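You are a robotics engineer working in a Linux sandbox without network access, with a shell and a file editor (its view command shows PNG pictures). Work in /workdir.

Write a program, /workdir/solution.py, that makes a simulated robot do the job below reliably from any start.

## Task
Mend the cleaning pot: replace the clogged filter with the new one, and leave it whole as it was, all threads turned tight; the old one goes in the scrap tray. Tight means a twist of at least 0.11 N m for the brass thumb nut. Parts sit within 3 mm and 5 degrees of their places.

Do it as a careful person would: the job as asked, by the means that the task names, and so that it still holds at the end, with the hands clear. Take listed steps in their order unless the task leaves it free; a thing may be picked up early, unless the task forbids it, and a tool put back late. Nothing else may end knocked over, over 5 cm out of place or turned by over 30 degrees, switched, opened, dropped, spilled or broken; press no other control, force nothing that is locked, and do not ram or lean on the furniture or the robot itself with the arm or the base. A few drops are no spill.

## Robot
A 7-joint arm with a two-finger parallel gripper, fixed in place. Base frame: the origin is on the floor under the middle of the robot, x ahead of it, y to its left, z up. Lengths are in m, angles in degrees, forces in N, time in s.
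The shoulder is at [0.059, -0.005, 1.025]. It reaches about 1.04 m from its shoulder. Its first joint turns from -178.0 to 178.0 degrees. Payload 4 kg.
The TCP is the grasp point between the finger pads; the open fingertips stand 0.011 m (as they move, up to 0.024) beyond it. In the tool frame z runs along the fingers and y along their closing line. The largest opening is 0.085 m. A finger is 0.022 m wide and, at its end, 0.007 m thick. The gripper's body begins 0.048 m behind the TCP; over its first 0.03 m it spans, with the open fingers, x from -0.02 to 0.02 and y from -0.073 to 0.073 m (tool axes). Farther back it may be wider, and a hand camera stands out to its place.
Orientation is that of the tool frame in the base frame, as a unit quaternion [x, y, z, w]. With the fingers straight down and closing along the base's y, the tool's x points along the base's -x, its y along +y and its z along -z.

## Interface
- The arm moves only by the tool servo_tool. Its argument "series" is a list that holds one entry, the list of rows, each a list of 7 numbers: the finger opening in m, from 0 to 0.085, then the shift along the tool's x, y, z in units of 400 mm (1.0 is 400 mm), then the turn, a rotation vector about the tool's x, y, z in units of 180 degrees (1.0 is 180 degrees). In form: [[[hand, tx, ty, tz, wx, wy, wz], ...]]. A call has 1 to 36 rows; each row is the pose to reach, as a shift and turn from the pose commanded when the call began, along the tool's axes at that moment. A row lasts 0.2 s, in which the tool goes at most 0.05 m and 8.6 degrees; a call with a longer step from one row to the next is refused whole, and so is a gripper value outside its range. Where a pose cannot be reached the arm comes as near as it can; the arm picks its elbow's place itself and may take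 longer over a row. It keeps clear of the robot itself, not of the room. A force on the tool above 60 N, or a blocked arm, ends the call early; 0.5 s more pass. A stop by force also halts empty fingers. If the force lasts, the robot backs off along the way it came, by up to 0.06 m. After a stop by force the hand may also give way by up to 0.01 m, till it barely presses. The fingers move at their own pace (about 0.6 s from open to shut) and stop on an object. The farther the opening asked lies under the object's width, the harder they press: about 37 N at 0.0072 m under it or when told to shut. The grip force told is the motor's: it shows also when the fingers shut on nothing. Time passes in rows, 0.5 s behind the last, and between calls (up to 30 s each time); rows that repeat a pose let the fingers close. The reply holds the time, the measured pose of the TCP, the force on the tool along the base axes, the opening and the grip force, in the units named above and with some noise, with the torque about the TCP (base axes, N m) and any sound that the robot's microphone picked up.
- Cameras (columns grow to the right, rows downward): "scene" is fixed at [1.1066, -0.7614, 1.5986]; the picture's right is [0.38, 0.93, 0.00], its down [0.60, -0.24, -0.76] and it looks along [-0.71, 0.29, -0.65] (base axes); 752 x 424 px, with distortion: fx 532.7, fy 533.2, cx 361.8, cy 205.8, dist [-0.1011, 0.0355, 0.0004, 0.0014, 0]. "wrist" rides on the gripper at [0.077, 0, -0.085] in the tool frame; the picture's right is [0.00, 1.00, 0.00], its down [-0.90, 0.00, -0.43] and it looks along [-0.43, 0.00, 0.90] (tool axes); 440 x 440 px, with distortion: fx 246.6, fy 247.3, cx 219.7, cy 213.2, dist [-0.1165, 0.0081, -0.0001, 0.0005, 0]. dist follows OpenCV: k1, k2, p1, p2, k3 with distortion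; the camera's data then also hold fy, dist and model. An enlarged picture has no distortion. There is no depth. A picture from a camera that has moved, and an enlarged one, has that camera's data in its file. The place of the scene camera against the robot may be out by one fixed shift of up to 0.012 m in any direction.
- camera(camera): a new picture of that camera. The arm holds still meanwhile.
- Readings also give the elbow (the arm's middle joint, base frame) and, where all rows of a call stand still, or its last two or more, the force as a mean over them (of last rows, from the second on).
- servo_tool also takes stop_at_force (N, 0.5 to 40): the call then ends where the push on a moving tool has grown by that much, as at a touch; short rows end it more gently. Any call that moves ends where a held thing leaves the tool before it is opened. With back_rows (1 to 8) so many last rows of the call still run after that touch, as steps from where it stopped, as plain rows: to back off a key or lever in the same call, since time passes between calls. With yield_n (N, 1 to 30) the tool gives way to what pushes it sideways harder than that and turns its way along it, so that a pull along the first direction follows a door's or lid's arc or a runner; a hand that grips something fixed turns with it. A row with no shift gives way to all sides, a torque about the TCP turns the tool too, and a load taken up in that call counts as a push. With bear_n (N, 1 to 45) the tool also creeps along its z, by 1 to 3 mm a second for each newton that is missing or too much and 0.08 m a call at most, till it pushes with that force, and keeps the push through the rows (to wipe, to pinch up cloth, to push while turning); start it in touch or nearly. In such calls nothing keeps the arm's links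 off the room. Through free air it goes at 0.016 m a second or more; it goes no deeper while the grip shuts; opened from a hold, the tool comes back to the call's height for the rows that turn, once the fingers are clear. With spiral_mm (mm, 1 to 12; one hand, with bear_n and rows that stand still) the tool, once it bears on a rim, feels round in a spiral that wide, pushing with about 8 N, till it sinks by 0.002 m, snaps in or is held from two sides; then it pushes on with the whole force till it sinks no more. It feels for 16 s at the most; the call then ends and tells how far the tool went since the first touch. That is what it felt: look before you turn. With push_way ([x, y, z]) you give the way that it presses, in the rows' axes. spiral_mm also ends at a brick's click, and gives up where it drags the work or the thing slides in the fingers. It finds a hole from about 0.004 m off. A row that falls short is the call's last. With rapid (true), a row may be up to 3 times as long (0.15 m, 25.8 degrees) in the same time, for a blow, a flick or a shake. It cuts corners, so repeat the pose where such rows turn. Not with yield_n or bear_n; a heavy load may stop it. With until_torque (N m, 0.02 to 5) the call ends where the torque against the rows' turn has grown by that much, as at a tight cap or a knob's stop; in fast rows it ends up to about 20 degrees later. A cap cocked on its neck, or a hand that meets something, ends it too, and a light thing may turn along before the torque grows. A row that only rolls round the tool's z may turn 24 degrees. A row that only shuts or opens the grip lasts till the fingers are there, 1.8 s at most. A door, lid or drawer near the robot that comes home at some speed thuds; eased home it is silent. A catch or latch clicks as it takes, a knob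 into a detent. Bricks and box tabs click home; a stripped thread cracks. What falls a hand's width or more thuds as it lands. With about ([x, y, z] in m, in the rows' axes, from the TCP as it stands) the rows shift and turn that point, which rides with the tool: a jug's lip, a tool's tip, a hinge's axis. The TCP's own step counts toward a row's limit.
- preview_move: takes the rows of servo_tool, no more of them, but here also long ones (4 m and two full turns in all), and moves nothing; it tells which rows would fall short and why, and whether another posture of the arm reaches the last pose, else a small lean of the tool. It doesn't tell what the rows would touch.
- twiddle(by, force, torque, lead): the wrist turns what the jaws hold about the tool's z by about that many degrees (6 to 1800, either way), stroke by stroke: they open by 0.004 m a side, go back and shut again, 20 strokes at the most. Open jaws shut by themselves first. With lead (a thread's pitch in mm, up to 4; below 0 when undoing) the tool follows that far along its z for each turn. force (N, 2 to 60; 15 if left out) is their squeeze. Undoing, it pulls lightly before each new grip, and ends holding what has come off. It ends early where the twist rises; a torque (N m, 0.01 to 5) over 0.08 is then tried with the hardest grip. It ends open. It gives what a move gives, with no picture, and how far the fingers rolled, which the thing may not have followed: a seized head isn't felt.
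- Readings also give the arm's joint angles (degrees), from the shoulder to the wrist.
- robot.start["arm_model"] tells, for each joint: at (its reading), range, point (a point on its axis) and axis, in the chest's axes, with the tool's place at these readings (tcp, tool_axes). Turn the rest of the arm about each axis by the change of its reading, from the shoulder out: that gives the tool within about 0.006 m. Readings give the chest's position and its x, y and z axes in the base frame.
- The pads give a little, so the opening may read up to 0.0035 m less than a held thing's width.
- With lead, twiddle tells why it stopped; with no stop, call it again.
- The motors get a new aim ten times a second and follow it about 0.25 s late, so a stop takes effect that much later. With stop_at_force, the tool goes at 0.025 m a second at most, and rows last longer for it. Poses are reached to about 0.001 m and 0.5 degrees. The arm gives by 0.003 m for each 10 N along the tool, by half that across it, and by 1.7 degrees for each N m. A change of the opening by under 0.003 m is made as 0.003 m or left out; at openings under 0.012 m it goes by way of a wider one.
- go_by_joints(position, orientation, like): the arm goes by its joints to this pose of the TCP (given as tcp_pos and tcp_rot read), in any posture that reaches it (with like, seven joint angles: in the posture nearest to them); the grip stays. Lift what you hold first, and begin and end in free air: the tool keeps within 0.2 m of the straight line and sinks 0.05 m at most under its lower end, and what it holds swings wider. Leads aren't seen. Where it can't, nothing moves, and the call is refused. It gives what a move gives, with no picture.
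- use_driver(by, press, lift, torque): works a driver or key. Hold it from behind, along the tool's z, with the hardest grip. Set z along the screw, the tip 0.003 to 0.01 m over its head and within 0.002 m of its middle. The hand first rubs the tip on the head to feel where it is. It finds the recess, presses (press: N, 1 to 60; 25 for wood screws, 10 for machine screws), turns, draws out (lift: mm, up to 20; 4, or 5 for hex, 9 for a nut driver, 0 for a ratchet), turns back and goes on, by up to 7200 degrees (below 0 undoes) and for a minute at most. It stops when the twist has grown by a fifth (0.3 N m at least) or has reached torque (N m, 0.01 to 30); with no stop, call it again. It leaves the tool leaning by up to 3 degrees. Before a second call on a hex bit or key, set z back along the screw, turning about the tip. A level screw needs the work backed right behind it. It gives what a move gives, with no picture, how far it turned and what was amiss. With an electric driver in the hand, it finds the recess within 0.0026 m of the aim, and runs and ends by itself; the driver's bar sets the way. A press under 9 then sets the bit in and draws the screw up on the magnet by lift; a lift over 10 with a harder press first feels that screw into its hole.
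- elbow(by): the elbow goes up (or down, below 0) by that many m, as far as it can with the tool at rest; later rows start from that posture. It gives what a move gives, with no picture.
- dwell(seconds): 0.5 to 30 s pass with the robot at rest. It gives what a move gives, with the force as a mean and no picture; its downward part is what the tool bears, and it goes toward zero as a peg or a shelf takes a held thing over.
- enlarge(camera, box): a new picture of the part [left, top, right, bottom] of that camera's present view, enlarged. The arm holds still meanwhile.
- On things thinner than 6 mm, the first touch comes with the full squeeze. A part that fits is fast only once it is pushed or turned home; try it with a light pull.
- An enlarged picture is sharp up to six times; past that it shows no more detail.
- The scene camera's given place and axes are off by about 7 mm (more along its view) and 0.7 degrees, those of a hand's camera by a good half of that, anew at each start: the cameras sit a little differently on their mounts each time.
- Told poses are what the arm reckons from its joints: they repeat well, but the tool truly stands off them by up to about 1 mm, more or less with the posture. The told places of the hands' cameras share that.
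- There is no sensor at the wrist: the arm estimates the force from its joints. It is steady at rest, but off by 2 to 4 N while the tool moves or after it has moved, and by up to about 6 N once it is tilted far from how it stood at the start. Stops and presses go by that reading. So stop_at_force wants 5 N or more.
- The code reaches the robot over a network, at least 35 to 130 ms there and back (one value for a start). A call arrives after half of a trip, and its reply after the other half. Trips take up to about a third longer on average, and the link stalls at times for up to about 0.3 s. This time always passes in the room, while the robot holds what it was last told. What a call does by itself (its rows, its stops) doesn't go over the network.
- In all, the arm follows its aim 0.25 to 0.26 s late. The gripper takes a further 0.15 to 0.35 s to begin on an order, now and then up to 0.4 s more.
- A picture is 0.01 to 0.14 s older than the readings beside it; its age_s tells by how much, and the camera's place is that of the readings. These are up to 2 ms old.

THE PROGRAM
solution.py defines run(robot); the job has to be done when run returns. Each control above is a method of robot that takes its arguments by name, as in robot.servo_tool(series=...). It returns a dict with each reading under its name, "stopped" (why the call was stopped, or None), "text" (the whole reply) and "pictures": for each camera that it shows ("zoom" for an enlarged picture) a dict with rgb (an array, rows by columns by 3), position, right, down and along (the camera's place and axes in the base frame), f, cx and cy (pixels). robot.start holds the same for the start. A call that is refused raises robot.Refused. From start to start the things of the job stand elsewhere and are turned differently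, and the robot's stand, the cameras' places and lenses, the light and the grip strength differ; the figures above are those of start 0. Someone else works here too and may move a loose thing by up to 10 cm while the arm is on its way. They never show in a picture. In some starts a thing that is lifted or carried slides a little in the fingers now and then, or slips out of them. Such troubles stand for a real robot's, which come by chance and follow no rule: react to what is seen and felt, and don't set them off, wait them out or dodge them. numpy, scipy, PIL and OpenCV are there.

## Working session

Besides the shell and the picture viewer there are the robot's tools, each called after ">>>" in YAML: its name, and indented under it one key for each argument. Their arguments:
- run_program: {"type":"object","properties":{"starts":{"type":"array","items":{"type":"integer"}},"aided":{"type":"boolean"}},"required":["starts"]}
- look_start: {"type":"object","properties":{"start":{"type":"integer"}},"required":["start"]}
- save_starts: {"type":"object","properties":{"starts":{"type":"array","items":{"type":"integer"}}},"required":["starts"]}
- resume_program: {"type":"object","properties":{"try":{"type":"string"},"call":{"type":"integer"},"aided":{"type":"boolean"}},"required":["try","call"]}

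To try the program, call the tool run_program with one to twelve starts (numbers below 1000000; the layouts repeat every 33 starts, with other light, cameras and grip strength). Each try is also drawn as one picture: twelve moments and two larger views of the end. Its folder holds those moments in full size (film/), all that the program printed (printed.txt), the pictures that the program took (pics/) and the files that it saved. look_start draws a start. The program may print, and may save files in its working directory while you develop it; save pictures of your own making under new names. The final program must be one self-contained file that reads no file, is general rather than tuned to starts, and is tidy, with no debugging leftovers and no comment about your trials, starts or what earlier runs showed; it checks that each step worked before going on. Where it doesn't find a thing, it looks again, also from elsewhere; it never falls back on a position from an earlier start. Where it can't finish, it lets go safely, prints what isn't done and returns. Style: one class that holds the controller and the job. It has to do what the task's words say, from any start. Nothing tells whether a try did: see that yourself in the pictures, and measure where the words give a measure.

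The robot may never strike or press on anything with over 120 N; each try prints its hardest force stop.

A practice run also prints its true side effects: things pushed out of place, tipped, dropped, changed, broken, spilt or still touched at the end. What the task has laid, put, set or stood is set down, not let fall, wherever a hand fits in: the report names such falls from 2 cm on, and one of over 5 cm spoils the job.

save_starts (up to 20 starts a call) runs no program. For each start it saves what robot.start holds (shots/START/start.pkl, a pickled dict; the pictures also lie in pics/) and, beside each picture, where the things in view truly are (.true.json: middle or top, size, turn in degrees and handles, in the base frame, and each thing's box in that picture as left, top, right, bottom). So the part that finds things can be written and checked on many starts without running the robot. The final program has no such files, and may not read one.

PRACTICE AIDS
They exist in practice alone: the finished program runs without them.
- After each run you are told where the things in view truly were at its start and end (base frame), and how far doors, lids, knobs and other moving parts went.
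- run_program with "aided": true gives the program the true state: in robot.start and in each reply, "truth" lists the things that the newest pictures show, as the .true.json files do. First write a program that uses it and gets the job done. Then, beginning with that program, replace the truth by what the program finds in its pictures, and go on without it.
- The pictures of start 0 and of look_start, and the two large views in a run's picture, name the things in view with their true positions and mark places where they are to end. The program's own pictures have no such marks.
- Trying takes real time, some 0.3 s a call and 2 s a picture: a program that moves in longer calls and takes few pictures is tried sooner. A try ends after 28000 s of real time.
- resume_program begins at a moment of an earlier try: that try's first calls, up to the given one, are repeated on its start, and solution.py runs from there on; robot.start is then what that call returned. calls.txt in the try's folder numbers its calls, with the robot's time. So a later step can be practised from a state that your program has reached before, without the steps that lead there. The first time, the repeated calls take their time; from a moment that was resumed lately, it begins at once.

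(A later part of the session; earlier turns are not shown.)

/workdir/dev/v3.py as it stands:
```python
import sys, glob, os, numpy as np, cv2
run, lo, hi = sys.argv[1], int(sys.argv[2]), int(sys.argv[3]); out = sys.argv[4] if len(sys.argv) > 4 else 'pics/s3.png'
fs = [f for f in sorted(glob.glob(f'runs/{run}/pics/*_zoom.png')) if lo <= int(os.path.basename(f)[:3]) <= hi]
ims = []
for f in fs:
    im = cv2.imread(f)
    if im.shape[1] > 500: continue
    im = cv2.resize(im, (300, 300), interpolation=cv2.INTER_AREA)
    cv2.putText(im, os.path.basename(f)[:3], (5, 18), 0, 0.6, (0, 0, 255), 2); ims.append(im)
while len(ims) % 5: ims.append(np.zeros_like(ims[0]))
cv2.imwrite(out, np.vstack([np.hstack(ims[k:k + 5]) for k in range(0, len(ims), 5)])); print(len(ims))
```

View /workdir/runs/046_start82/film.png

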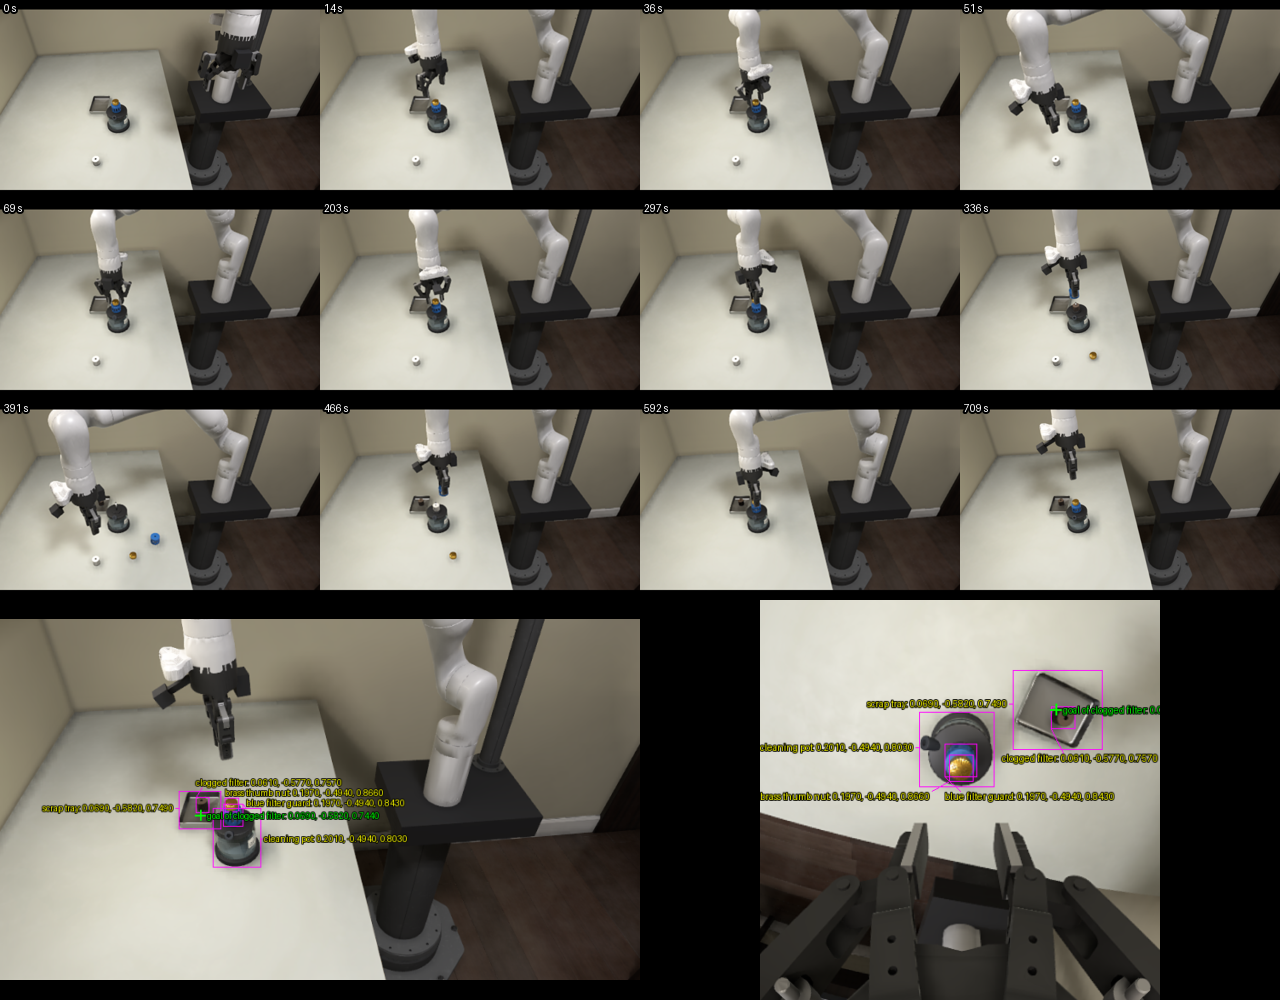

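```bash
cd /workdir && cmp src/main.py solution.py && sed -n 1140,1200p solution.py && grep -n "#" solution.py | grep -v "# ----" && grep -n "open(\|truth\|pickle" solution.py
```

```text
    def settle(self, position, axes):
        """Nudge the tool until it reads as near to the position as the arm can hold it."""
        for attempt in range(7):
            error = position - self.position
            if np.linalg.norm(error[:2]) < (0.0004 if attempt < 3 else 0.0007) and abs(error[2]) < 0.001:
                return
            self.move(self.position + error * (1.0 if np.linalg.norm(error) > 0.002 else 0.7), axes, step=0.01)

    def rise(self):
        if self.position[2] < self.table + CRUISE - 0.01:
            self.move(np.array([*self.position[:2], self.table + CRUISE]))

    def travel(self, position, axes, opening=None):
        """Go to over the position, high enough to clear the pot."""
        above = np.array([*position[:2], max(position[2], self.table + CRUISE)])
        self.rise()
        self.move(above, axes, step=0.025 if self.held else 0.04, opening=opening)

    def approach(self, position, axes, opening=None):
        """Come straight down on the position, feeling the last part of the way."""
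        self.travel(position, axes, opening)
        if self.position[2] > position[2] + 0.05:
            self.move(position + 0.04 * UP, axes, step=0.025)
        if self.move(position, axes, step=0.005, force=9) and self.move(position, axes, step=0.002, force=7):
            if self.position[2] > position[2] + 0.003:
                raise RuntimeError('the hand met something on its way down')


def run(robot):
    PotMender(robot).mend()
10:# A round edge, in m along a thing's axis from its base. With low < high it is the outline of a solid
11:# cylinder; with low == high a flat ring, of which side names the half that is used, seen from the camera.
13:# seat: the base's height over the table on the pot; waist: the height at which the pads take it;
14:# outline: all that tells how it lies, its body first; face: the edges that place it best when upright.
37:TABLE_HEIGHT = 0.74          # first guess; a touch on the nut corrects it
40:LOOSE, SNUG = 0.05, 0.1      # N m: a nut that runs freely takes less, one that bears on the guard more
41:TIGHT, AMPLE = 0.15, 0.22    # the least and the aim: over the 0.11 asked, as the wrist reads a twist only roughly
44:CRUISE = 0.195               # the TCP's height over the table at which a held part clears the pot
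45:FINGERTIP = 0.0238           # beyond the TCP, with the fingers shut
46:BITE = 0.019                 # a part's waist lies this far beyond the TCP
48:STRETCH = 0.729              # from the shoulder to the wrist at most
49:PITCH_RANGE = (-35.0, 50.0)  # about the closing line, above 0 with the hand camera raised
50:TOPPLE = 22.0                # let go at a lesser tilt, a part settles as meant
```

>>> run_program:
  starts: [87,88,89,90,91,92,93,94,95,96,97,98]

```text
start 87: the program ran to its end; ended at 714 s after 286 calls; force stops 0; side effects: none; picture: runs/049_start87/film.png
truly, at the start (base frame, m): cleaning pot middle [0.355, -0.514, 0.803], turned 175.0 degrees; new filter middle [0.533, -0.596, 0.753], turned -84.0 degrees; blue filter guard middle [0.352, -0.513, 0.843], turned 175.0 degrees; brass thumb nut middle [0.352, -0.513, 0.866], turned 175.0 degrees; scrap tray top [0.217, -0.568, 0.744], turned -179.0 degrees; scrap tray middle [0.217, -0.568, 0.749], turned -179.0 degrees
truly, at the end (base frame, m): cleaning pot middle [0.356, -0.513, 0.803], turned 174.0 degrees; new filter middle [0.352, -0.513, 0.841], turned -62.0 degrees; blue filter guard middle [0.352, -0.513, 0.843], turned 174.0 degrees; brass thumb nut middle [0.352, -0.513, 0.866], turned -7.0 degrees; clogged filter middle [0.21, -0.563, 0.757], turned 160.0 degrees; scrap tray top [0.217, -0.568, 0.744], turned -179.0 degrees; scrap tray middle [0.217, -0.568, 0.749], turned -179.0 degrees
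Setback (fit the new filter): the new filter is no longer where it was
The pot is mended and the clogged filter lies in the scrap tray.

start 88: the program ran to its end; ended at 802 s after 320 calls; force stops 0; side effects: none; picture: runs/049_start88/film.png
truly, at the start (base frame, m): cleaning pot middle [0.295, -0.63, 0.803], turned -145.0 degrees; new filter middle [0.441, -0.637, 0.753], turned -98.0 degrees; blue filter guard middle [0.292, -0.632, 0.843], turned -145.0 degrees; brass thumb nut middle [0.292, -0.632, 0.866], turned -145.0 degrees; scrap tray top [0.114, -0.591, 0.744], turned -176.0 degrees
truly, at the end (base frame, m): cleaning pot middle [0.294, -0.63, 0.803], turned -145.0 degrees; new filter middle [0.291, -0.633, 0.841], turned -107.0 degrees; blue filter guard middle [0.291, -0.633, 0.843], turned -145.0 degrees; brass thumb nut middle [0.291, -0.632, 0.866], turned -41.0 degrees; clogged filter middle [0.106, -0.596, 0.757], turned -159.0 degrees; scrap tray top [0.114, -0.591, 0.744], turned -176.0 degrees; scrap tray middle [0.114, -0.591, 0.749], turned -176.0 degrees
Setback (screw the thumb nut tight): the thumb nut slipped out of the fingers
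The pot is mended and the clogged filter lies in the scrap tray.

start 89: the program ran to its end; ended at 698 s after 272 calls; force stops 0; side effects: none; picture: runs/049_start89/film.png
truly, at the start (base frame, m): cleaning pot middle [0.318, -0.591, 0.803], turned 143.0 degrees; new filter middle [0.465, -0.651, 0.753], turned -64.0 degrees; blue filter guard middle [0.315, -0.589, 0.843], turned 143.0 degrees; brass thumb nut middle [0.315, -0.589, 0.866], turned 143.0 degrees; clogged filter middle [0.315, -0.589, 0.841], turned 143.0 degrees; scrap tray top [0.168, -0.591, 0.744], turned 177.0 degrees
truly, at the end (base frame, m): cleaning pot middle [0.318, -0.591, 0.803], turned 143.0 degrees; new filter middle [0.316, -0.589, 0.841], turned -66.0 degrees; blue filter guard middle [0.316, -0.589, 0.843], turned 143.0 degrees; brass thumb nut middle [0.316, -0.589, 0.866], turned -42.0 degrees; clogged filter middle [0.16, -0.585, 0.757], turned 131.0 degrees; scrap tray top [0.168, -0.591, 0.744], turned 177.0 degrees; scrap tray middle [0.168, -0.591, 0.749], turned 177.0 degrees
The pot is mended and the clogged filter lies in the scrap tray.

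start 90: the program ran to its end; ended at 660 s after 264 calls; force stops 0; side effects: none; picture: runs/049_start90/film.png
truly, at the start (base frame, m): cleaning pot middle [0.293, -0.491, 0.803], turned -163.0 degrees; new filter middle [0.423, -0.548, 0.753], turned -111.0 degrees; blue filter guard middle [0.29, -0.492, 0.843], turned -163.0 degrees; brass thumb nut middle [0.29, -0.492, 0.866], turned -163.0 degrees; scrap tray top [0.115, -0.491, 0.744], turned 167.0 degrees
truly, at the end (base frame, m): cleaning pot middle [0.293, -0.491, 0.803], turned -163.0 degrees; new filter middle [0.289, -0.492, 0.841], turned -119.0 degrees; blue filter guard middle [0.289, -0.492, 0.843], turned -165.0 degrees; brass thumb nut middle [0.29, -0.492, 0.866], turned -11.0 degrees; clogged filter middle [0.118, -0.487, 0.757], turned 178.0 degrees; scrap tray top [0.115, -0.491, 0.744], turned 167.0 degrees; scrap tray middle [0.115, -0.491, 0.749], turned 167.0 degrees
The pot is mended and the clogged filter lies in the scrap tray.

start 91: the program ran to its end; ended at 852 s after 353 calls; force stops 0; side effects: none; picture: runs/049_start91/film.png
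truly, at the start (base frame, m): cleaning pot middle [0.368, -0.624, 0.803], turned -146.0 degrees; new filter middle [0.437, -0.471, 0.753], turned -93.0 degrees; blue filter guard middle [0.365, -0.626, 0.843], turned -146.0 degrees; brass thumb nut middle [0.365, -0.626, 0.866], turned -146.0 degrees; scrap tray top [0.111, -0.447, 0.744], turned -167.0 degrees
truly, at the end (base frame, m): cleaning pot middle [0.368, -0.623, 0.803], turned -139.0 degrees; new filter middle [0.366, -0.625, 0.841], turned -103.0 degrees; blue filter guard middle [0.366, -0.625, 0.843], turned -139.0 degrees; brass thumb nut middle [0.366, -0.625, 0.866], turned -160.0 degrees; clogged filter middle [0.102, -0.444, 0.757], turned -157.0 degrees; scrap tray top [0.111, -0.447, 0.744], turned -167.0 degrees; scrap tray middle [0.111, -0.447, 0.749], turned -167.0 degrees
Setback (take the thumb nut off): the thumb nut slipped out of the fingers
Setback (take the thumb nut off): the arm stopped short: stopped in row 1: the held thing left the tool; the commanded pose is now the measured one
Setback (take the thumb nut off): the hand met something on its way down
Setback (fit the guard): the guard is no longer where it was
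The pot is mended and the clogged filter lies in the scrap tray.

start 92: the program ran to its end; ended at 701 s after 267 calls; force stops 0; side effects: none; picture: runs/049_start92/film.png
truly, at the start (base frame, m): cleaning pot middle [0.311, -0.598, 0.803], turned 177.0 degrees; new filter middle [0.438, -0.543, 0.753], turned -78.0 degrees; blue filter guard middle [0.307, -0.597, 0.843], turned 177.0 degrees; brass thumb nut middle [0.307, -0.597, 0.866], turned 177.0 degrees; clogged filter middle [0.307, -0.597, 0.841], turned 177.0 degrees; scrap tray top [0.12, -0.525, 0.744], turned -168.0 degrees
truly, at the end (base frame, m): cleaning pot middle [0.309, -0.598, 0.803], turned 176.0 degrees; new filter middle [0.306, -0.598, 0.841], turned -95.0 degrees; blue filter guard middle [0.306, -0.598, 0.843], turned 178.0 degrees; brass thumb nut middle [0.306, -0.598, 0.866], turned 159.0 degrees; clogged filter middle [0.113, -0.522, 0.757], turned 160.0 degrees; scrap tray top [0.12, -0.525, 0.744], turned -168.0 degrees; scrap tray middle [0.12, -0.525, 0.749], turned -168.0 degrees
The pot is mended and the clogged filter lies in the scrap tray.

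start 93: the program ran to its end; ended at 661 s after 250 calls; force stops 0; side effects: none; picture: runs/049_start93/film.png
truly, at the start (base frame, m): cleaning pot middle [0.36, -0.574, 0.803], turned 168.0 degrees; new filter middle [0.453, -0.477, 0.753], turned -79.0 degrees; blue filter guard middle [0.356, -0.574, 0.843], turned 168.0 degrees; brass thumb nut middle [0.356, -0.574, 0.866], turned 168.0 degrees; clogged filter middle [0.356, -0.574, 0.841], turned 168.0 degrees; scrap tray top [0.184, -0.457, 0.744], turned -164.0 degrees; scrap tray middle [0.184, -0.457, 0.749], turned -164.0 degrees
truly, at the end (base frame, m): cleaning pot middle [0.36, -0.574, 0.803], turned 168.0 degrees; new filter middle [0.356, -0.574, 0.841], turned -95.0 degrees; blue filter guard middle [0.356, -0.574, 0.843], turned 167.0 degrees; brass thumb nut middle [0.357, -0.574, 0.866], turned 140.0 degrees; clogged filter middle [0.188, -0.46, 0.757], turned 156.0 degrees; scrap tray top [0.184, -0.457, 0.744], turned -164.0 degrees; scrap tray middle [0.184, -0.457, 0.749], turned -164.0 degrees
The pot is mended and the clogged filter lies in the scrap tray.

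start 94: the program ran to its end; ended at 729 s after 282 calls; force stops 0; side effects: none; picture: runs/049_start94/film.png
truly, at the start (base frame, m): cleaning pot middle [0.391, -0.568, 0.803], turned 172.0 degrees; new filter middle [0.522, -0.644, 0.753], turned -122.0 degrees; blue filter guard middle [0.388, -0.568, 0.843], turned 172.0 degrees; brass thumb nut middle [0.388, -0.568, 0.866], turned 172.0 degrees; scrap tray top [0.221, -0.597, 0.744], turned 177.0 degrees; scrap tray middle [0.221, -0.597, 0.749], turned 177.0 degrees
truly, at the end (base frame, m): cleaning pot middle [0.39, -0.568, 0.803], turned 172.0 degrees; new filter middle [0.387, -0.568, 0.841], turned -63.0 degrees; blue filter guard middle [0.387, -0.568, 0.843], turned 165.0 degrees; brass thumb nut middle [0.387, -0.568, 0.866], turned 144.0 degrees; clogged filter middle [0.213, -0.593, 0.757], turned 157.0 degrees; scrap tray top [0.221, -0.597, 0.744], turned 177.0 degrees; scrap tray middle [0.221, -0.597, 0.749], turned 177.0 degrees
Setback (fit the new filter): the new filter is no longer where it was
The pot is mended and the clogged filter lies in the scrap tray.

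start 95: the program ran to its end; ended at 673 s after 254 calls; force stops 0; side effects: none; picture: runs/049_start95/film.png
truly, at the start (base frame, m): cleaning pot middle [0.29, -0.651, 0.803], turned -95.0 degrees; new filter middle [0.492, -0.545, 0.753], turned -110.0 degrees; blue filter guard middle [0.289, -0.654, 0.843], turned -95.0 degrees; brass thumb nut middle [0.289, -0.654, 0.866], turned -95.0 degrees; scrap tray top [0.182, -0.496, 0.744], turned -168.0 degrees; scrap tray middle [0.182, -0.496, 0.749], turned -168.0 degrees
truly, at the end (base frame, m): cleaning pot middle [0.29, -0.651, 0.803], turned -95.0 degrees; new filter middle [0.289, -0.654, 0.841], turned -130.0 degrees; blue filter guard middle [0.289, -0.654, 0.843], turned -95.0 degrees; brass thumb nut middle [0.289, -0.654, 0.866], turned -108.0 degrees; clogged filter middle [0.173, -0.491, 0.757], turned -101.0 degrees; scrap tray top [0.182, -0.496, 0.744], turned -168.0 degrees; scrap tray middle [0.182, -0.496, 0.749], turned -168.0 degrees
The pot is mended and the clogged filter lies in the scrap tray.

start 96: the program ran to its end; ended at 689 s after 287 calls; force stops 0; side effects: none; picture: runs/049_start96/film.png
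truly, at the start (base frame, m): cleaning pot middle [0.26, -0.46, 0.803], turned 167.0 degrees; new filter middle [0.41, -0.535, 0.753], turned -86.0 degrees; blue filter guard middle [0.257, -0.459, 0.843], turned 167.0 degrees; brass thumb nut middle [0.257, -0.459, 0.866], turned 167.0 degrees; scrap tray top [0.114, -0.538, 0.744], turned 166.0 degrees; scrap tray middle [0.114, -0.538, 0.749], turned 166.0 degrees
truly, at the end (base frame, m): cleaning pot middle [0.26, -0.46, 0.803], turned 167.0 degrees; new filter middle [0.257, -0.459, 0.841], turned -102.0 degrees; blue filter guard middle [0.257, -0.46, 0.843], turned 166.0 degrees; brass thumb nut middle [0.257, -0.459, 0.866], turned 137.0 degrees; clogged filter middle [0.118, -0.535, 0.757], turned 148.0 degrees; scrap tray top [0.114, -0.538, 0.744], turned 166.0 degrees; scrap tray middle [0.114, -0.538, 0.749], turned 166.0 degrees
Setback (fit the new filter): the new filter is no longer where it was
The pot is mended and the clogged filter lies in the scrap tray.

start 97: the program ran to its end; ended at 682 s after 280 calls; force stops 0; side effects: none; picture: runs/049_start97/film.png
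truly, at the start (base frame, m): cleaning pot middle [0.289, -0.521, 0.803], turned -157.0 degrees; new filter middle [0.417, -0.543, 0.753], turned -102.0 degrees; blue filter guard middle [0.285, -0.523, 0.843], turned -157.0 degrees; brass thumb nut middle [0.285, -0.523, 0.866], turned -157.0 degrees; scrap tray top [0.122, -0.519, 0.744], turned -173.0 degrees
truly, at the end (base frame, m): cleaning pot middle [0.294, -0.519, 0.803], turned -162.0 degrees; new filter middle [0.291, -0.521, 0.841], turned -103.0 degrees; blue filter guard middle [0.291, -0.521, 0.843], turned -151.0 degrees; brass thumb nut middle [0.291, -0.52, 0.866], turned 159.0 degrees; clogged filter middle [0.113, -0.525, 0.757], turned -172.0 degrees; scrap tray top [0.122, -0.519, 0.744], turned -173.0 degrees; scrap tray middle [0.122, -0.519, 0.749], turned -173.0 degrees
The pot is mended and the clogged filter lies in the scrap tray.

start 98: the program ran to its end; ended at 715 s after 301 calls; force stops 0; side effects: none; picture: runs/049_start98/film.png
truly, at the start (base frame, m): cleaning pot middle [0.301, -0.59, 0.803], turned -163.0 degrees; new filter middle [0.328, -0.698, 0.753], turned -98.0 degrees; blue filter guard middle [0.298, -0.591, 0.843], turned -163.0 degrees; brass thumb nut middle [0.298, -0.591, 0.866], turned -163.0 degrees; scrap tray top [0.025, -0.644, 0.744], turned -172.0 degrees
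truly, at the end (base frame, m): cleaning pot middle [0.298, -0.592, 0.803], turned -169.0 degrees; new filter middle [0.294, -0.593, 0.841], turned -108.0 degrees; blue filter guard middle [0.294, -0.593, 0.843], turned -169.0 degrees; brass thumb nut middle [0.294, -0.593, 0.866], turned 158.0 degrees; clogged filter middle [0.016, -0.64, 0.757], turned 169.0 degrees; scrap tray top [0.025, -0.644, 0.744], turned -172.0 degrees; scrap tray middle [0.025, -0.644, 0.749], turned -172.0 degrees
The pot is mended and the clogged filter lies in the scrap tray.
```

```bash
cd /workdir && awk '$2>270 && $2<480' runs/049_start91/calls.txt | awk '{printf "%s:%s:%s ", $1,$2,$4}'; echo; ls runs/049_start91/pics | grep png | awk -F_ '$1>=85 && $1<=185' | tr '\n' ' '; cat runs/049_start91/printed.txt
```

```text
66:273.8:twiddle 67:274.9:dwell 68:274.9:enlarge 69:279.9:servo_tool 70:281.9:servo_tool 71:282.9:dwell 72:283.0:enlarge 73:283.8:servo_tool 74:284.6:servo_tool 75:285.4:servo_tool 76:286.1:servo_tool 77:298.3:twiddle 78:299.6:servo_tool 79:303.6:servo_tool 80:304.4:servo_tool 81:305.6:servo_tool 82:309.2:dwell 83:310.3:dwell 84:310.3:enlarge 85:311.0:servo_tool 86:312.0:dwell 87:312.1:enlarge 88:315.7:servo_tool 89:316.8:dwell 90:316.8:enlarge 91:318.0:camera 92:318.1:enlarge 93:321.0:servo_tool 94:322.1:dwell 95:322.2:enlarge 96:326.2:servo_tool 97:328.0:servo_tool 98:329.6:servo_tool 99:331.2:servo_tool 100:332.9:servo_tool 101:335.6:servo_tool 102:336.7:dwell 103:336.8:enlarge 104:338.8:servo_tool 105:341.4:servo_tool 106:343.9:servo_tool 107:344.6:servo_tool 108:345.4:servo_tool 109:346.1:servo_tool 110:346.9:servo_tool 111:347.7:servo_tool 112:349.0:servo_tool 113:350.6:servo_tool 114:350.6:camera 115:354.8:servo_tool 116:354.9:camera 117:355.6:servo_tool 118:357.2:servo_tool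 119:359.4:servo_tool 120:361.8:servo_tool 121:363.1:servo_tool 122:364.3:servo_tool 123:365.7:servo_tool 124:369.0:servo_tool 125:370.0:dwell 126:370.1:enlarge 127:371.2:dwell 128:371.3:enlarge 129:372.6:servo_tool 130:373.6:servo_tool 131:375.9:servo_tool 132:377.0:dwell 133:377.1:enlarge 134:379.2:servo_tool 135:380.7:servo_tool 136:381.7:servo_tool 137:381.8:camera 138:384.3:servo_tool 139:384.4:camera 140:385.5:dwell 141:385.5:enlarge 142:386.3:servo_tool 143:388.1:servo_tool 144:390.4:servo_tool 145:393.1:servo_tool 146:394.5:servo_tool 147:395.6:servo_tool 148:397.0:servo_tool 149:399.5:servo_tool 150:400.5:dwell 151:400.6:enlarge 152:401.7:dwell 153:401.7:enlarge 154:403.1:servo_tool 155:404.1:servo_tool 156:406.6:servo_tool 157:407.6:dwell 158:407.7:enlarge 159:409.2:servo_tool 160:410.0:servo_tool 161:411.6:servo_tool 162:413.1:servo_tool 163:414.0:servo_tool 164:417.6:servo_tool 165:418.7:dwell 166:418.8:enlarge 167:420.0:servo_tool 168:421.1:dwell 169:421.1:enlarge 170:421.9:servo_tool 171:423.5:servo_tool 172:425.7:servo_tool 173:428.4:servo_tool 174:429.8:servo_tool 175:430.9:servo_tool 176:432.3:servo_tool 177:433.1:servo_tool 178:434.1:dwell 179:434.2:enlarge 180:439.6:servo_tool 181:440.6:dwell 182:440.7:enlarge 183:443.4:servo_tool 184:445.0:servo_tool 185:447.5:servo_tool 186:448.6:dwell 187:448.6:enlarge 188:449.4:servo_tool 189:450.2:servo_tool 190:451.0:servo_tool 191:452.4:servo_tool 192:453.9:servo_tool 193:456.7:servo_tool 194:457.6:servo_tool 195:458.6:dwell 196:458.7:enlarge 197:459.8:servo_tool 198:460.5:servo_tool 199:461.4:servo_tool 200:463.2:servo_tool 201:466.2:servo_tool 202:471.8:servo_tool 203:473.1:servo_tool 204:474.3:servo_tool 205:475.4:dwell 206:475.4:enlarge 207:476.4:servo_tool 208:478.4:servo_tool 209:479.5:dwell 210:479.6:enlarge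 
086_zoom.png 099_zoom.png 102_zoom.png 106_zoom.png 107_scene.png 108_zoom.png 111_zoom.png 120_zoom.png 131_scene.png 133_wrist.png 144_zoom.png 146_zoom.png 151_zoom.png 155_scene.png 157_wrist.png 159_zoom.png 169_zoom.png 171_zoom.png 177_zoom.png 185_zoom.png Setback (take the thumb nut off): the thumb nut slipped out of the fingers
Setback (take the thumb nut off): the arm stopped short: stopped in row 1: the held thing left the tool; the commanded pose is now the measured one
Setback (take the thumb nut off): the hand met something on its way down
Setback (fit the guard): the guard is no longer where it was
The pot is mended and the clogged filter lies in the scrap tray.
```

View /workdir/runs/049_start91/film.png

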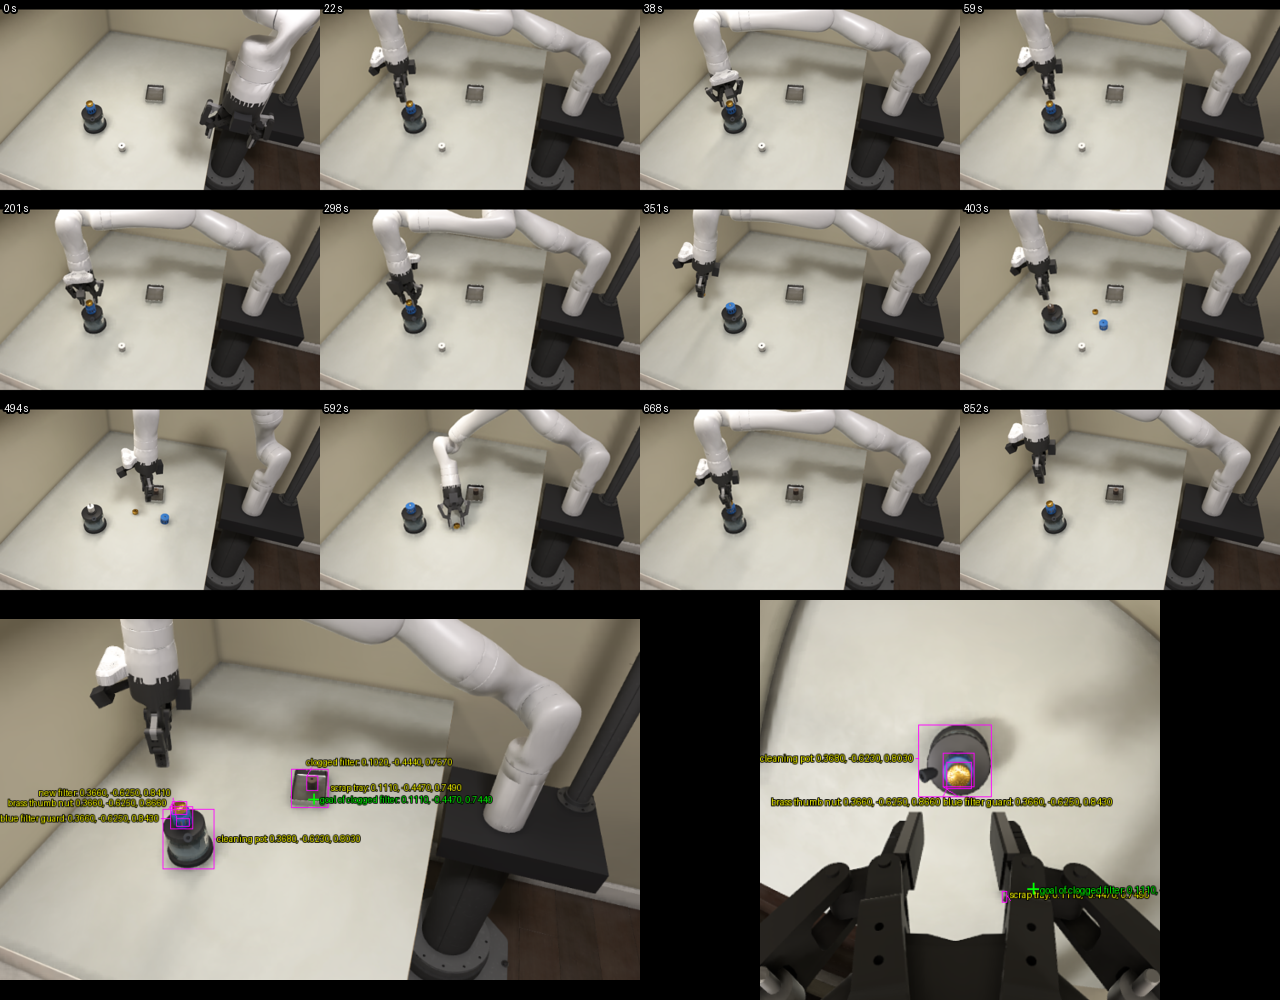

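```bash
cd /workdir && python3 dev/v3.py 049_start91 95 125 pics/s91.png
```

```text
5
```

View /workdir/pics/s91.png

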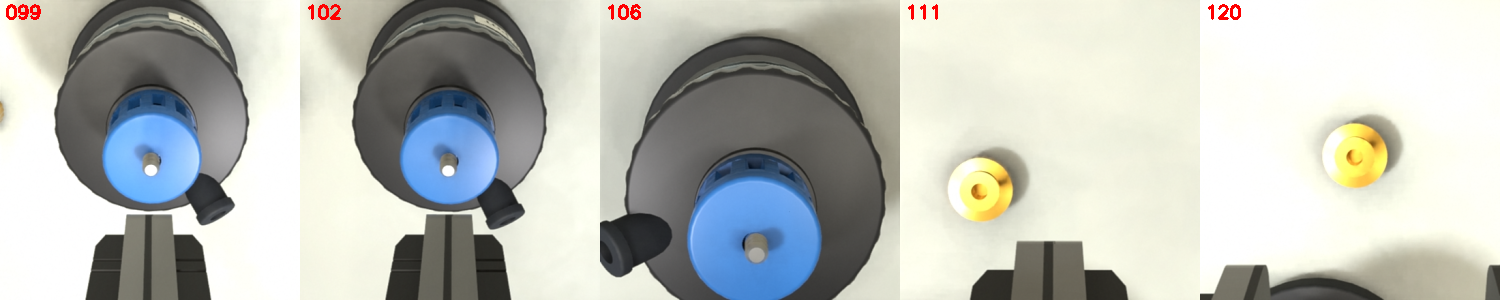

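>>> run_program:
  starts: [99,100,101,102,103,104,105,106,107,108,109,110]

```text
start 99: the program ran to its end; ended at 727 s after 280 calls; force stops 0; side effects: none; picture: runs/050_start99/film.png
truly, at the start (base frame, m): cleaning pot middle [0.335, -0.637, 0.803], turned -129.0 degrees; new filter middle [0.464, -0.644, 0.753], turned -75.0 degrees; blue filter guard middle [0.333, -0.64, 0.843], turned -129.0 degrees; brass thumb nut middle [0.333, -0.64, 0.866], turned -129.0 degrees; clogged filter middle [0.333, -0.64, 0.841], turned -129.0 degrees; scrap tray top [0.171, -0.611, 0.744], turned 172.0 degrees
truly, at the end (base frame, m): cleaning pot middle [0.334, -0.638, 0.803], turned -126.0 degrees; new filter middle [0.332, -0.64, 0.841], turned -69.0 degrees; blue filter guard middle [0.332, -0.64, 0.843], turned -125.0 degrees; brass thumb nut middle [0.332, -0.64, 0.866], turned 40.0 degrees; clogged filter middle [0.163, -0.604, 0.757], turned -138.0 degrees; scrap tray top [0.171, -0.611, 0.744], turned 172.0 degrees; scrap tray middle [0.171, -0.611, 0.749], turned 172.0 degrees
The pot is mended and the clogged filter lies in the scrap tray.

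start 100: the program ran to its end; ended at 673 s after 264 calls; force stops 0; side effects: none; picture: runs/050_start100/film.png
truly, at the start (base frame, m): cleaning pot middle [0.29, -0.44, 0.803], turned -173.0 degrees; new filter middle [0.401, -0.489, 0.753], turned -83.0 degrees; blue filter guard middle [0.287, -0.44, 0.843], turned -173.0 degrees; brass thumb nut middle [0.287, -0.44, 0.866], turned -173.0 degrees; clogged filter middle [0.287, -0.44, 0.841], turned -173.0 degrees; scrap tray top [0.121, -0.494, 0.744], turned -178.0 degrees; scrap tray middle [0.121, -0.494, 0.749], turned -178.0 degrees
truly, at the end (base frame, m): cleaning pot middle [0.291, -0.44, 0.803], turned -173.0 degrees; new filter middle [0.287, -0.44, 0.841], turned -97.0 degrees; blue filter guard middle [0.287, -0.441, 0.843], turned -171.0 degrees; brass thumb nut middle [0.288, -0.44, 0.866], turned -10.0 degrees; clogged filter middle [0.112, -0.491, 0.757], turned 162.0 degrees; scrap tray top [0.121, -0.494, 0.744], turned -178.0 degrees; scrap tray middle [0.121, -0.494, 0.749], turned -178.0 degrees
The pot is mended and the clogged filter lies in the scrap tray.

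start 101: the program ran to its end; ended at 704 s after 287 calls; force stops 0; side effects: none; picture: runs/050_start101/film.png
truly, at the start (base frame, m): cleaning pot middle [0.374, -0.55, 0.803], turned -175.0 degrees; new filter middle [0.378, -0.633, 0.753], turned -79.0 degrees; blue filter guard middle [0.371, -0.55, 0.843], turned -175.0 degrees; brass thumb nut middle [0.371, -0.55, 0.866], turned -175.0 degrees; scrap tray top [0.093, -0.604, 0.744], turned 169.0 degrees; scrap tray middle [0.093, -0.604, 0.749], turned 169.0 degrees
truly, at the end (base frame, m): cleaning pot middle [0.376, -0.55, 0.803], turned -175.0 degrees; new filter middle [0.372, -0.55, 0.841], turned -76.0 degrees; blue filter guard middle [0.372, -0.55, 0.843], turned -171.0 degrees; brass thumb nut middle [0.372, -0.55, 0.866], turned 173.0 degrees; clogged filter middle [0.085, -0.608, 0.757], turned 153.0 degrees; scrap tray top [0.093, -0.604, 0.744], turned 169.0 degrees; scrap tray middle [0.093, -0.604, 0.749], turned 169.0 degrees
Setback (fit the guard): the guard is no longer where it was
The pot is mended and the clogged filter lies in the scrap tray.

start 102: the program ran to its end; ended at 646 s after 265 calls; force stops 0; side effects: none; picture: runs/050_start102/film.png
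truly, at the start (base frame, m): cleaning pot middle [0.156, -0.368, 0.803], turned 131.0 degrees; new filter middle [0.311, -0.539, 0.753], turned -97.0 degrees; blue filter guard middle [0.153, -0.366, 0.843], turned 131.0 degrees; brass thumb nut middle [0.153, -0.366, 0.866], turned 131.0 degrees; clogged filter middle [0.153, -0.366, 0.841], turned 131.0 degrees; scrap tray top [0.021, -0.528, 0.744], turned -174.0 degrees; scrap tray middle [0.021, -0.528, 0.749], turned -174.0 degrees
truly, at the end (base frame, m): cleaning pot middle [0.156, -0.368, 0.803], turned 129.0 degrees; new filter middle [0.154, -0.365, 0.841], turned -111.0 degrees; blue filter guard middle [0.154, -0.366, 0.843], turned 116.0 degrees; brass thumb nut middle [0.154, -0.365, 0.866], turned -83.0 degrees; clogged filter middle [0.012, -0.524, 0.757], turned 111.0 degrees; scrap tray top [0.021, -0.528, 0.744], turned -174.0 degrees; scrap tray middle [0.021, -0.528, 0.749], turned -174.0 degrees
The pot is mended and the clogged filter lies in the scrap tray.

start 103: the program ran to its end; ended at 702 s after 263 calls; force stops 0; side effects: none; picture: runs/050_start103/film.png
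truly, at the start (base frame, m): cleaning pot middle [0.28, -0.663, 0.803], turned 164.0 degrees; new filter middle [0.375, -0.584, 0.753], turned -92.0 degrees; blue filter guard middle [0.276, -0.662, 0.843], turned 164.0 degrees; brass thumb nut middle [0.276, -0.662, 0.866], turned 164.0 degrees; clogged filter middle [0.276, -0.662, 0.841], turned 164.0 degrees; scrap tray top [0.068, -0.587, 0.744], turned -168.0 degrees
truly, at the end (base frame, m): cleaning pot middle [0.279, -0.664, 0.803], turned 163.0 degrees; new filter middle [0.276, -0.663, 0.841], turned 152.0 degrees; blue filter guard middle [0.276, -0.662, 0.843], turned 163.0 degrees; brass thumb nut middle [0.276, -0.663, 0.866], turned 132.0 degrees; clogged filter middle [0.059, -0.583, 0.757], turned 141.0 degrees; scrap tray top [0.068, -0.587, 0.744], turned -168.0 degrees; scrap tray middle [0.068, -0.587, 0.749], turned -168.0 degrees
Setback (fit the new filter): the new filter is no longer where it was
The pot is mended and the clogged filter lies in the scrap tray.

start 104: the program ran to its end; ended at 750 s after 294 calls; force stops 0; side effects: none; picture: runs/050_start104/film.png
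truly, at the start (base frame, m): cleaning pot middle [0.154, -0.651, 0.803], turned 149.0 degrees; new filter middle [0.344, -0.641, 0.753], turned -99.0 degrees; blue filter guard middle [0.151, -0.65, 0.843], turned 149.0 degrees; brass thumb nut middle [0.151, -0.65, 0.866], turned 149.0 degrees; scrap tray top [0.015, -0.638, 0.744], turned 180.0 degrees; scrap tray middle [0.015, -0.638, 0.749], turned 180.0 degrees
truly, at the end (base frame, m): cleaning pot middle [0.155, -0.65, 0.803], turned 144.0 degrees; new filter middle [0.152, -0.648, 0.841], turned -121.0 degrees; blue filter guard middle [0.152, -0.648, 0.843], turned 140.0 degrees; brass thumb nut middle [0.152, -0.648, 0.866], turned 115.0 degrees; clogged filter middle [0.007, -0.635, 0.757], turned 136.0 degrees; scrap tray top [0.015, -0.638, 0.744], turned 180.0 degrees; scrap tray middle [0.015, -0.638, 0.749], turned 180.0 degrees
The pot is mended and the clogged filter lies in the scrap tray.

start 105: the program ran to its end; ended at 680 s after 271 calls; force stops 0; side effects: none; picture: runs/050_start105/film.png
truly, at the start (base frame, m): cleaning pot middle [0.282, -0.546, 0.803], turned 180.0 degrees; new filter middle [0.429, -0.655, 0.753], turned -95.0 degrees; blue filter guard middle [0.279, -0.546, 0.843], turned 180.0 degrees; brass thumb nut middle [0.279, -0.546, 0.866], turned 180.0 degrees; clogged filter middle [0.279, -0.546, 0.841], turned 180.0 degrees; scrap tray top [0.12, -0.596, 0.744], turned -174.0 degrees
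truly, at the end (base frame, m): cleaning pot middle [0.282, -0.546, 0.803], turned 180.0 degrees; new filter middle [0.278, -0.546, 0.841], turned -104.0 degrees; blue filter guard middle [0.279, -0.546, 0.843], turned -143.0 degrees; brass thumb nut middle [0.279, -0.546, 0.866], turned 166.0 degrees; clogged filter middle [0.113, -0.592, 0.757], turned 165.0 degrees; scrap tray top [0.12, -0.596, 0.744], turned -174.0 degrees; scrap tray middle [0.12, -0.596, 0.749], turned -174.0 degrees
Setback (fit the guard): the guard is no longer where it was
The pot is mended and the clogged filter lies in the scrap tray.

start 106: the program ran to its end; ended at 695 s after 282 calls; force stops 0; side effects: none; picture: runs/050_start106/film.png
truly, at the start (base frame, m): cleaning pot middle [0.174, -0.594, 0.803], turned -159.0 degrees; new filter middle [0.317, -0.643, 0.753], turned -70.0 degrees; blue filter guard middle [0.17, -0.596, 0.843], turned -159.0 degrees; brass thumb nut middle [0.17, -0.596, 0.866], turned -159.0 degrees; scrap tray top [0.01, -0.62, 0.744], turned 161.0 degrees; scrap tray middle [0.01, -0.62, 0.749], turned 161.0 degrees
truly, at the end (base frame, m): cleaning pot middle [0.173, -0.595, 0.803], turned -160.0 degrees; new filter middle [0.17, -0.596, 0.841], turned -83.0 degrees; blue filter guard middle [0.169, -0.596, 0.843], turned -159.0 degrees; brass thumb nut middle [0.17, -0.596, 0.866], turned 177.0 degrees; clogged filter middle [0.014, -0.617, 0.757], turned -164.0 degrees; scrap tray top [0.01, -0.62, 0.744], turned 161.0 degrees; scrap tray middle [0.01, -0.62, 0.749], turned 161.0 degrees
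The pot is mended and the clogged filter lies in the scrap tray.

start 107: the program ran to its end; ended at 692 s after 261 calls; force stops 0; side effects: none; picture: runs/050_start107/film.png
truly, at the start (base frame, m): cleaning pot middle [0.293, -0.647, 0.803], turned 134.0 degrees; new filter middle [0.433, -0.565, 0.753], turned -61.0 degrees; blue filter guard middle [0.291, -0.644, 0.843], turned 134.0 degrees; brass thumb nut middle [0.291, -0.644, 0.866], turned 134.0 degrees; clogged filter middle [0.291, -0.644, 0.841], turned 134.0 degrees; scrap tray top [0.141, -0.555, 0.744], turned 163.0 degrees
truly, at the end (base frame, m): cleaning pot middle [0.294, -0.647, 0.803], turned 133.0 degrees; new filter middle [0.292, -0.644, 0.841], turned -75.0 degrees; blue filter guard middle [0.292, -0.644, 0.843], turned 132.0 degrees; brass thumb nut middle [0.292, -0.644, 0.866], turned 97.0 degrees; clogged filter middle [0.133, -0.559, 0.757], turned 122.0 degrees; scrap tray top [0.141, -0.555, 0.744], turned 163.0 degrees; scrap tray middle [0.141, -0.555, 0.749], turned 163.0 degrees
The pot is mended and the clogged filter lies in the scrap tray.

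start 108: the program ran to its end; ended at 672 s after 249 calls; force stops 0; side effects: none; picture: runs/050_start108/film.png
truly, at the start (base frame, m): cleaning pot middle [0.329, -0.62, 0.803], turned 120.0 degrees; new filter middle [0.454, -0.554, 0.753], turned -98.0 degrees; blue filter guard middle [0.327, -0.617, 0.843], turned 120.0 degrees; brass thumb nut middle [0.327, -0.617, 0.866], turned 120.0 degrees; scrap tray top [0.162, -0.504, 0.744], turned 162.0 degrees; scrap tray middle [0.162, -0.504, 0.749], turned 162.0 degrees
truly, at the end (base frame, m): cleaning pot middle [0.329, -0.62, 0.803], turned 120.0 degrees; new filter middle [0.327, -0.617, 0.841], turned -110.0 degrees; blue filter guard middle [0.327, -0.617, 0.843], turned 121.0 degrees; brass thumb nut middle [0.327, -0.617, 0.866], turned 106.0 degrees; clogged filter middle [0.163, -0.508, 0.757], turned 106.0 degrees; scrap tray top [0.162, -0.504, 0.744], turned 162.0 degrees; scrap tray middle [0.162, -0.504, 0.749], turned 162.0 degrees
The pot is mended and the clogged filter lies in the scrap tray.

start 109: the program ran to its end; ended at 704 s after 265 calls; force stops 0; side effects: none; picture: runs/050_start109/film.png
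truly, at the start (base frame, m): cleaning pot middle [0.332, -0.445, 0.803], turned -177.0 degrees; new filter middle [0.354, -0.588, 0.753], turned -95.0 degrees; blue filter guard middle [0.329, -0.445, 0.843], turned -177.0 degrees; brass thumb nut middle [0.329, -0.445, 0.866], turned -177.0 degrees; scrap tray top [0.063, -0.543, 0.744], turned -160.0 degrees
truly, at the end (base frame, m): cleaning pot middle [0.332, -0.444, 0.803], turned -177.0 degrees; new filter middle [0.329, -0.445, 0.841], turned -93.0 degrees; blue filter guard middle [0.329, -0.444, 0.843], turned -163.0 degrees; brass thumb nut middle [0.329, -0.444, 0.866], turned -4.0 degrees; clogged filter middle [0.065, -0.546, 0.757], turned 152.0 degrees; scrap tray top [0.063, -0.543, 0.744], turned -160.0 degrees; scrap tray middle [0.063, -0.543, 0.749], turned -160.0 degrees
The pot is mended and the clogged filter lies in the scrap tray.

start 110: the program ran to its end; ended at 726 s after 273 calls; force stops 0; side effects: none; picture: runs/050_start110/film.png
truly, at the start (base frame, m): cleaning pot middle [0.248, -0.598, 0.803], turned -107.0 degrees; new filter middle [0.369, -0.529, 0.753], turned -102.0 degrees; blue filter guard middle [0.247, -0.602, 0.843], turned -107.0 degrees; brass thumb nut middle [0.247, -0.602, 0.866], turned -107.0 degrees; scrap tray top [0.061, -0.537, 0.744], turned -161.0 degrees
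truly, at the end (base frame, m): cleaning pot middle [0.248, -0.599, 0.803], turned -106.0 degrees; new filter middle [0.247, -0.602, 0.841], turned -110.0 degrees; blue filter guard middle [0.247, -0.603, 0.843], turned -107.0 degrees; brass thumb nut middle [0.247, -0.602, 0.866], turned 64.0 degrees; clogged filter middle [0.063, -0.529, 0.757], turned -124.0 degrees; scrap tray top [0.061, -0.537, 0.744], turned -161.0 degrees; scrap tray middle [0.061, -0.537, 0.749], turned -161.0 degrees
The pot is mended and the clogged filter lies in the scrap tray.
```

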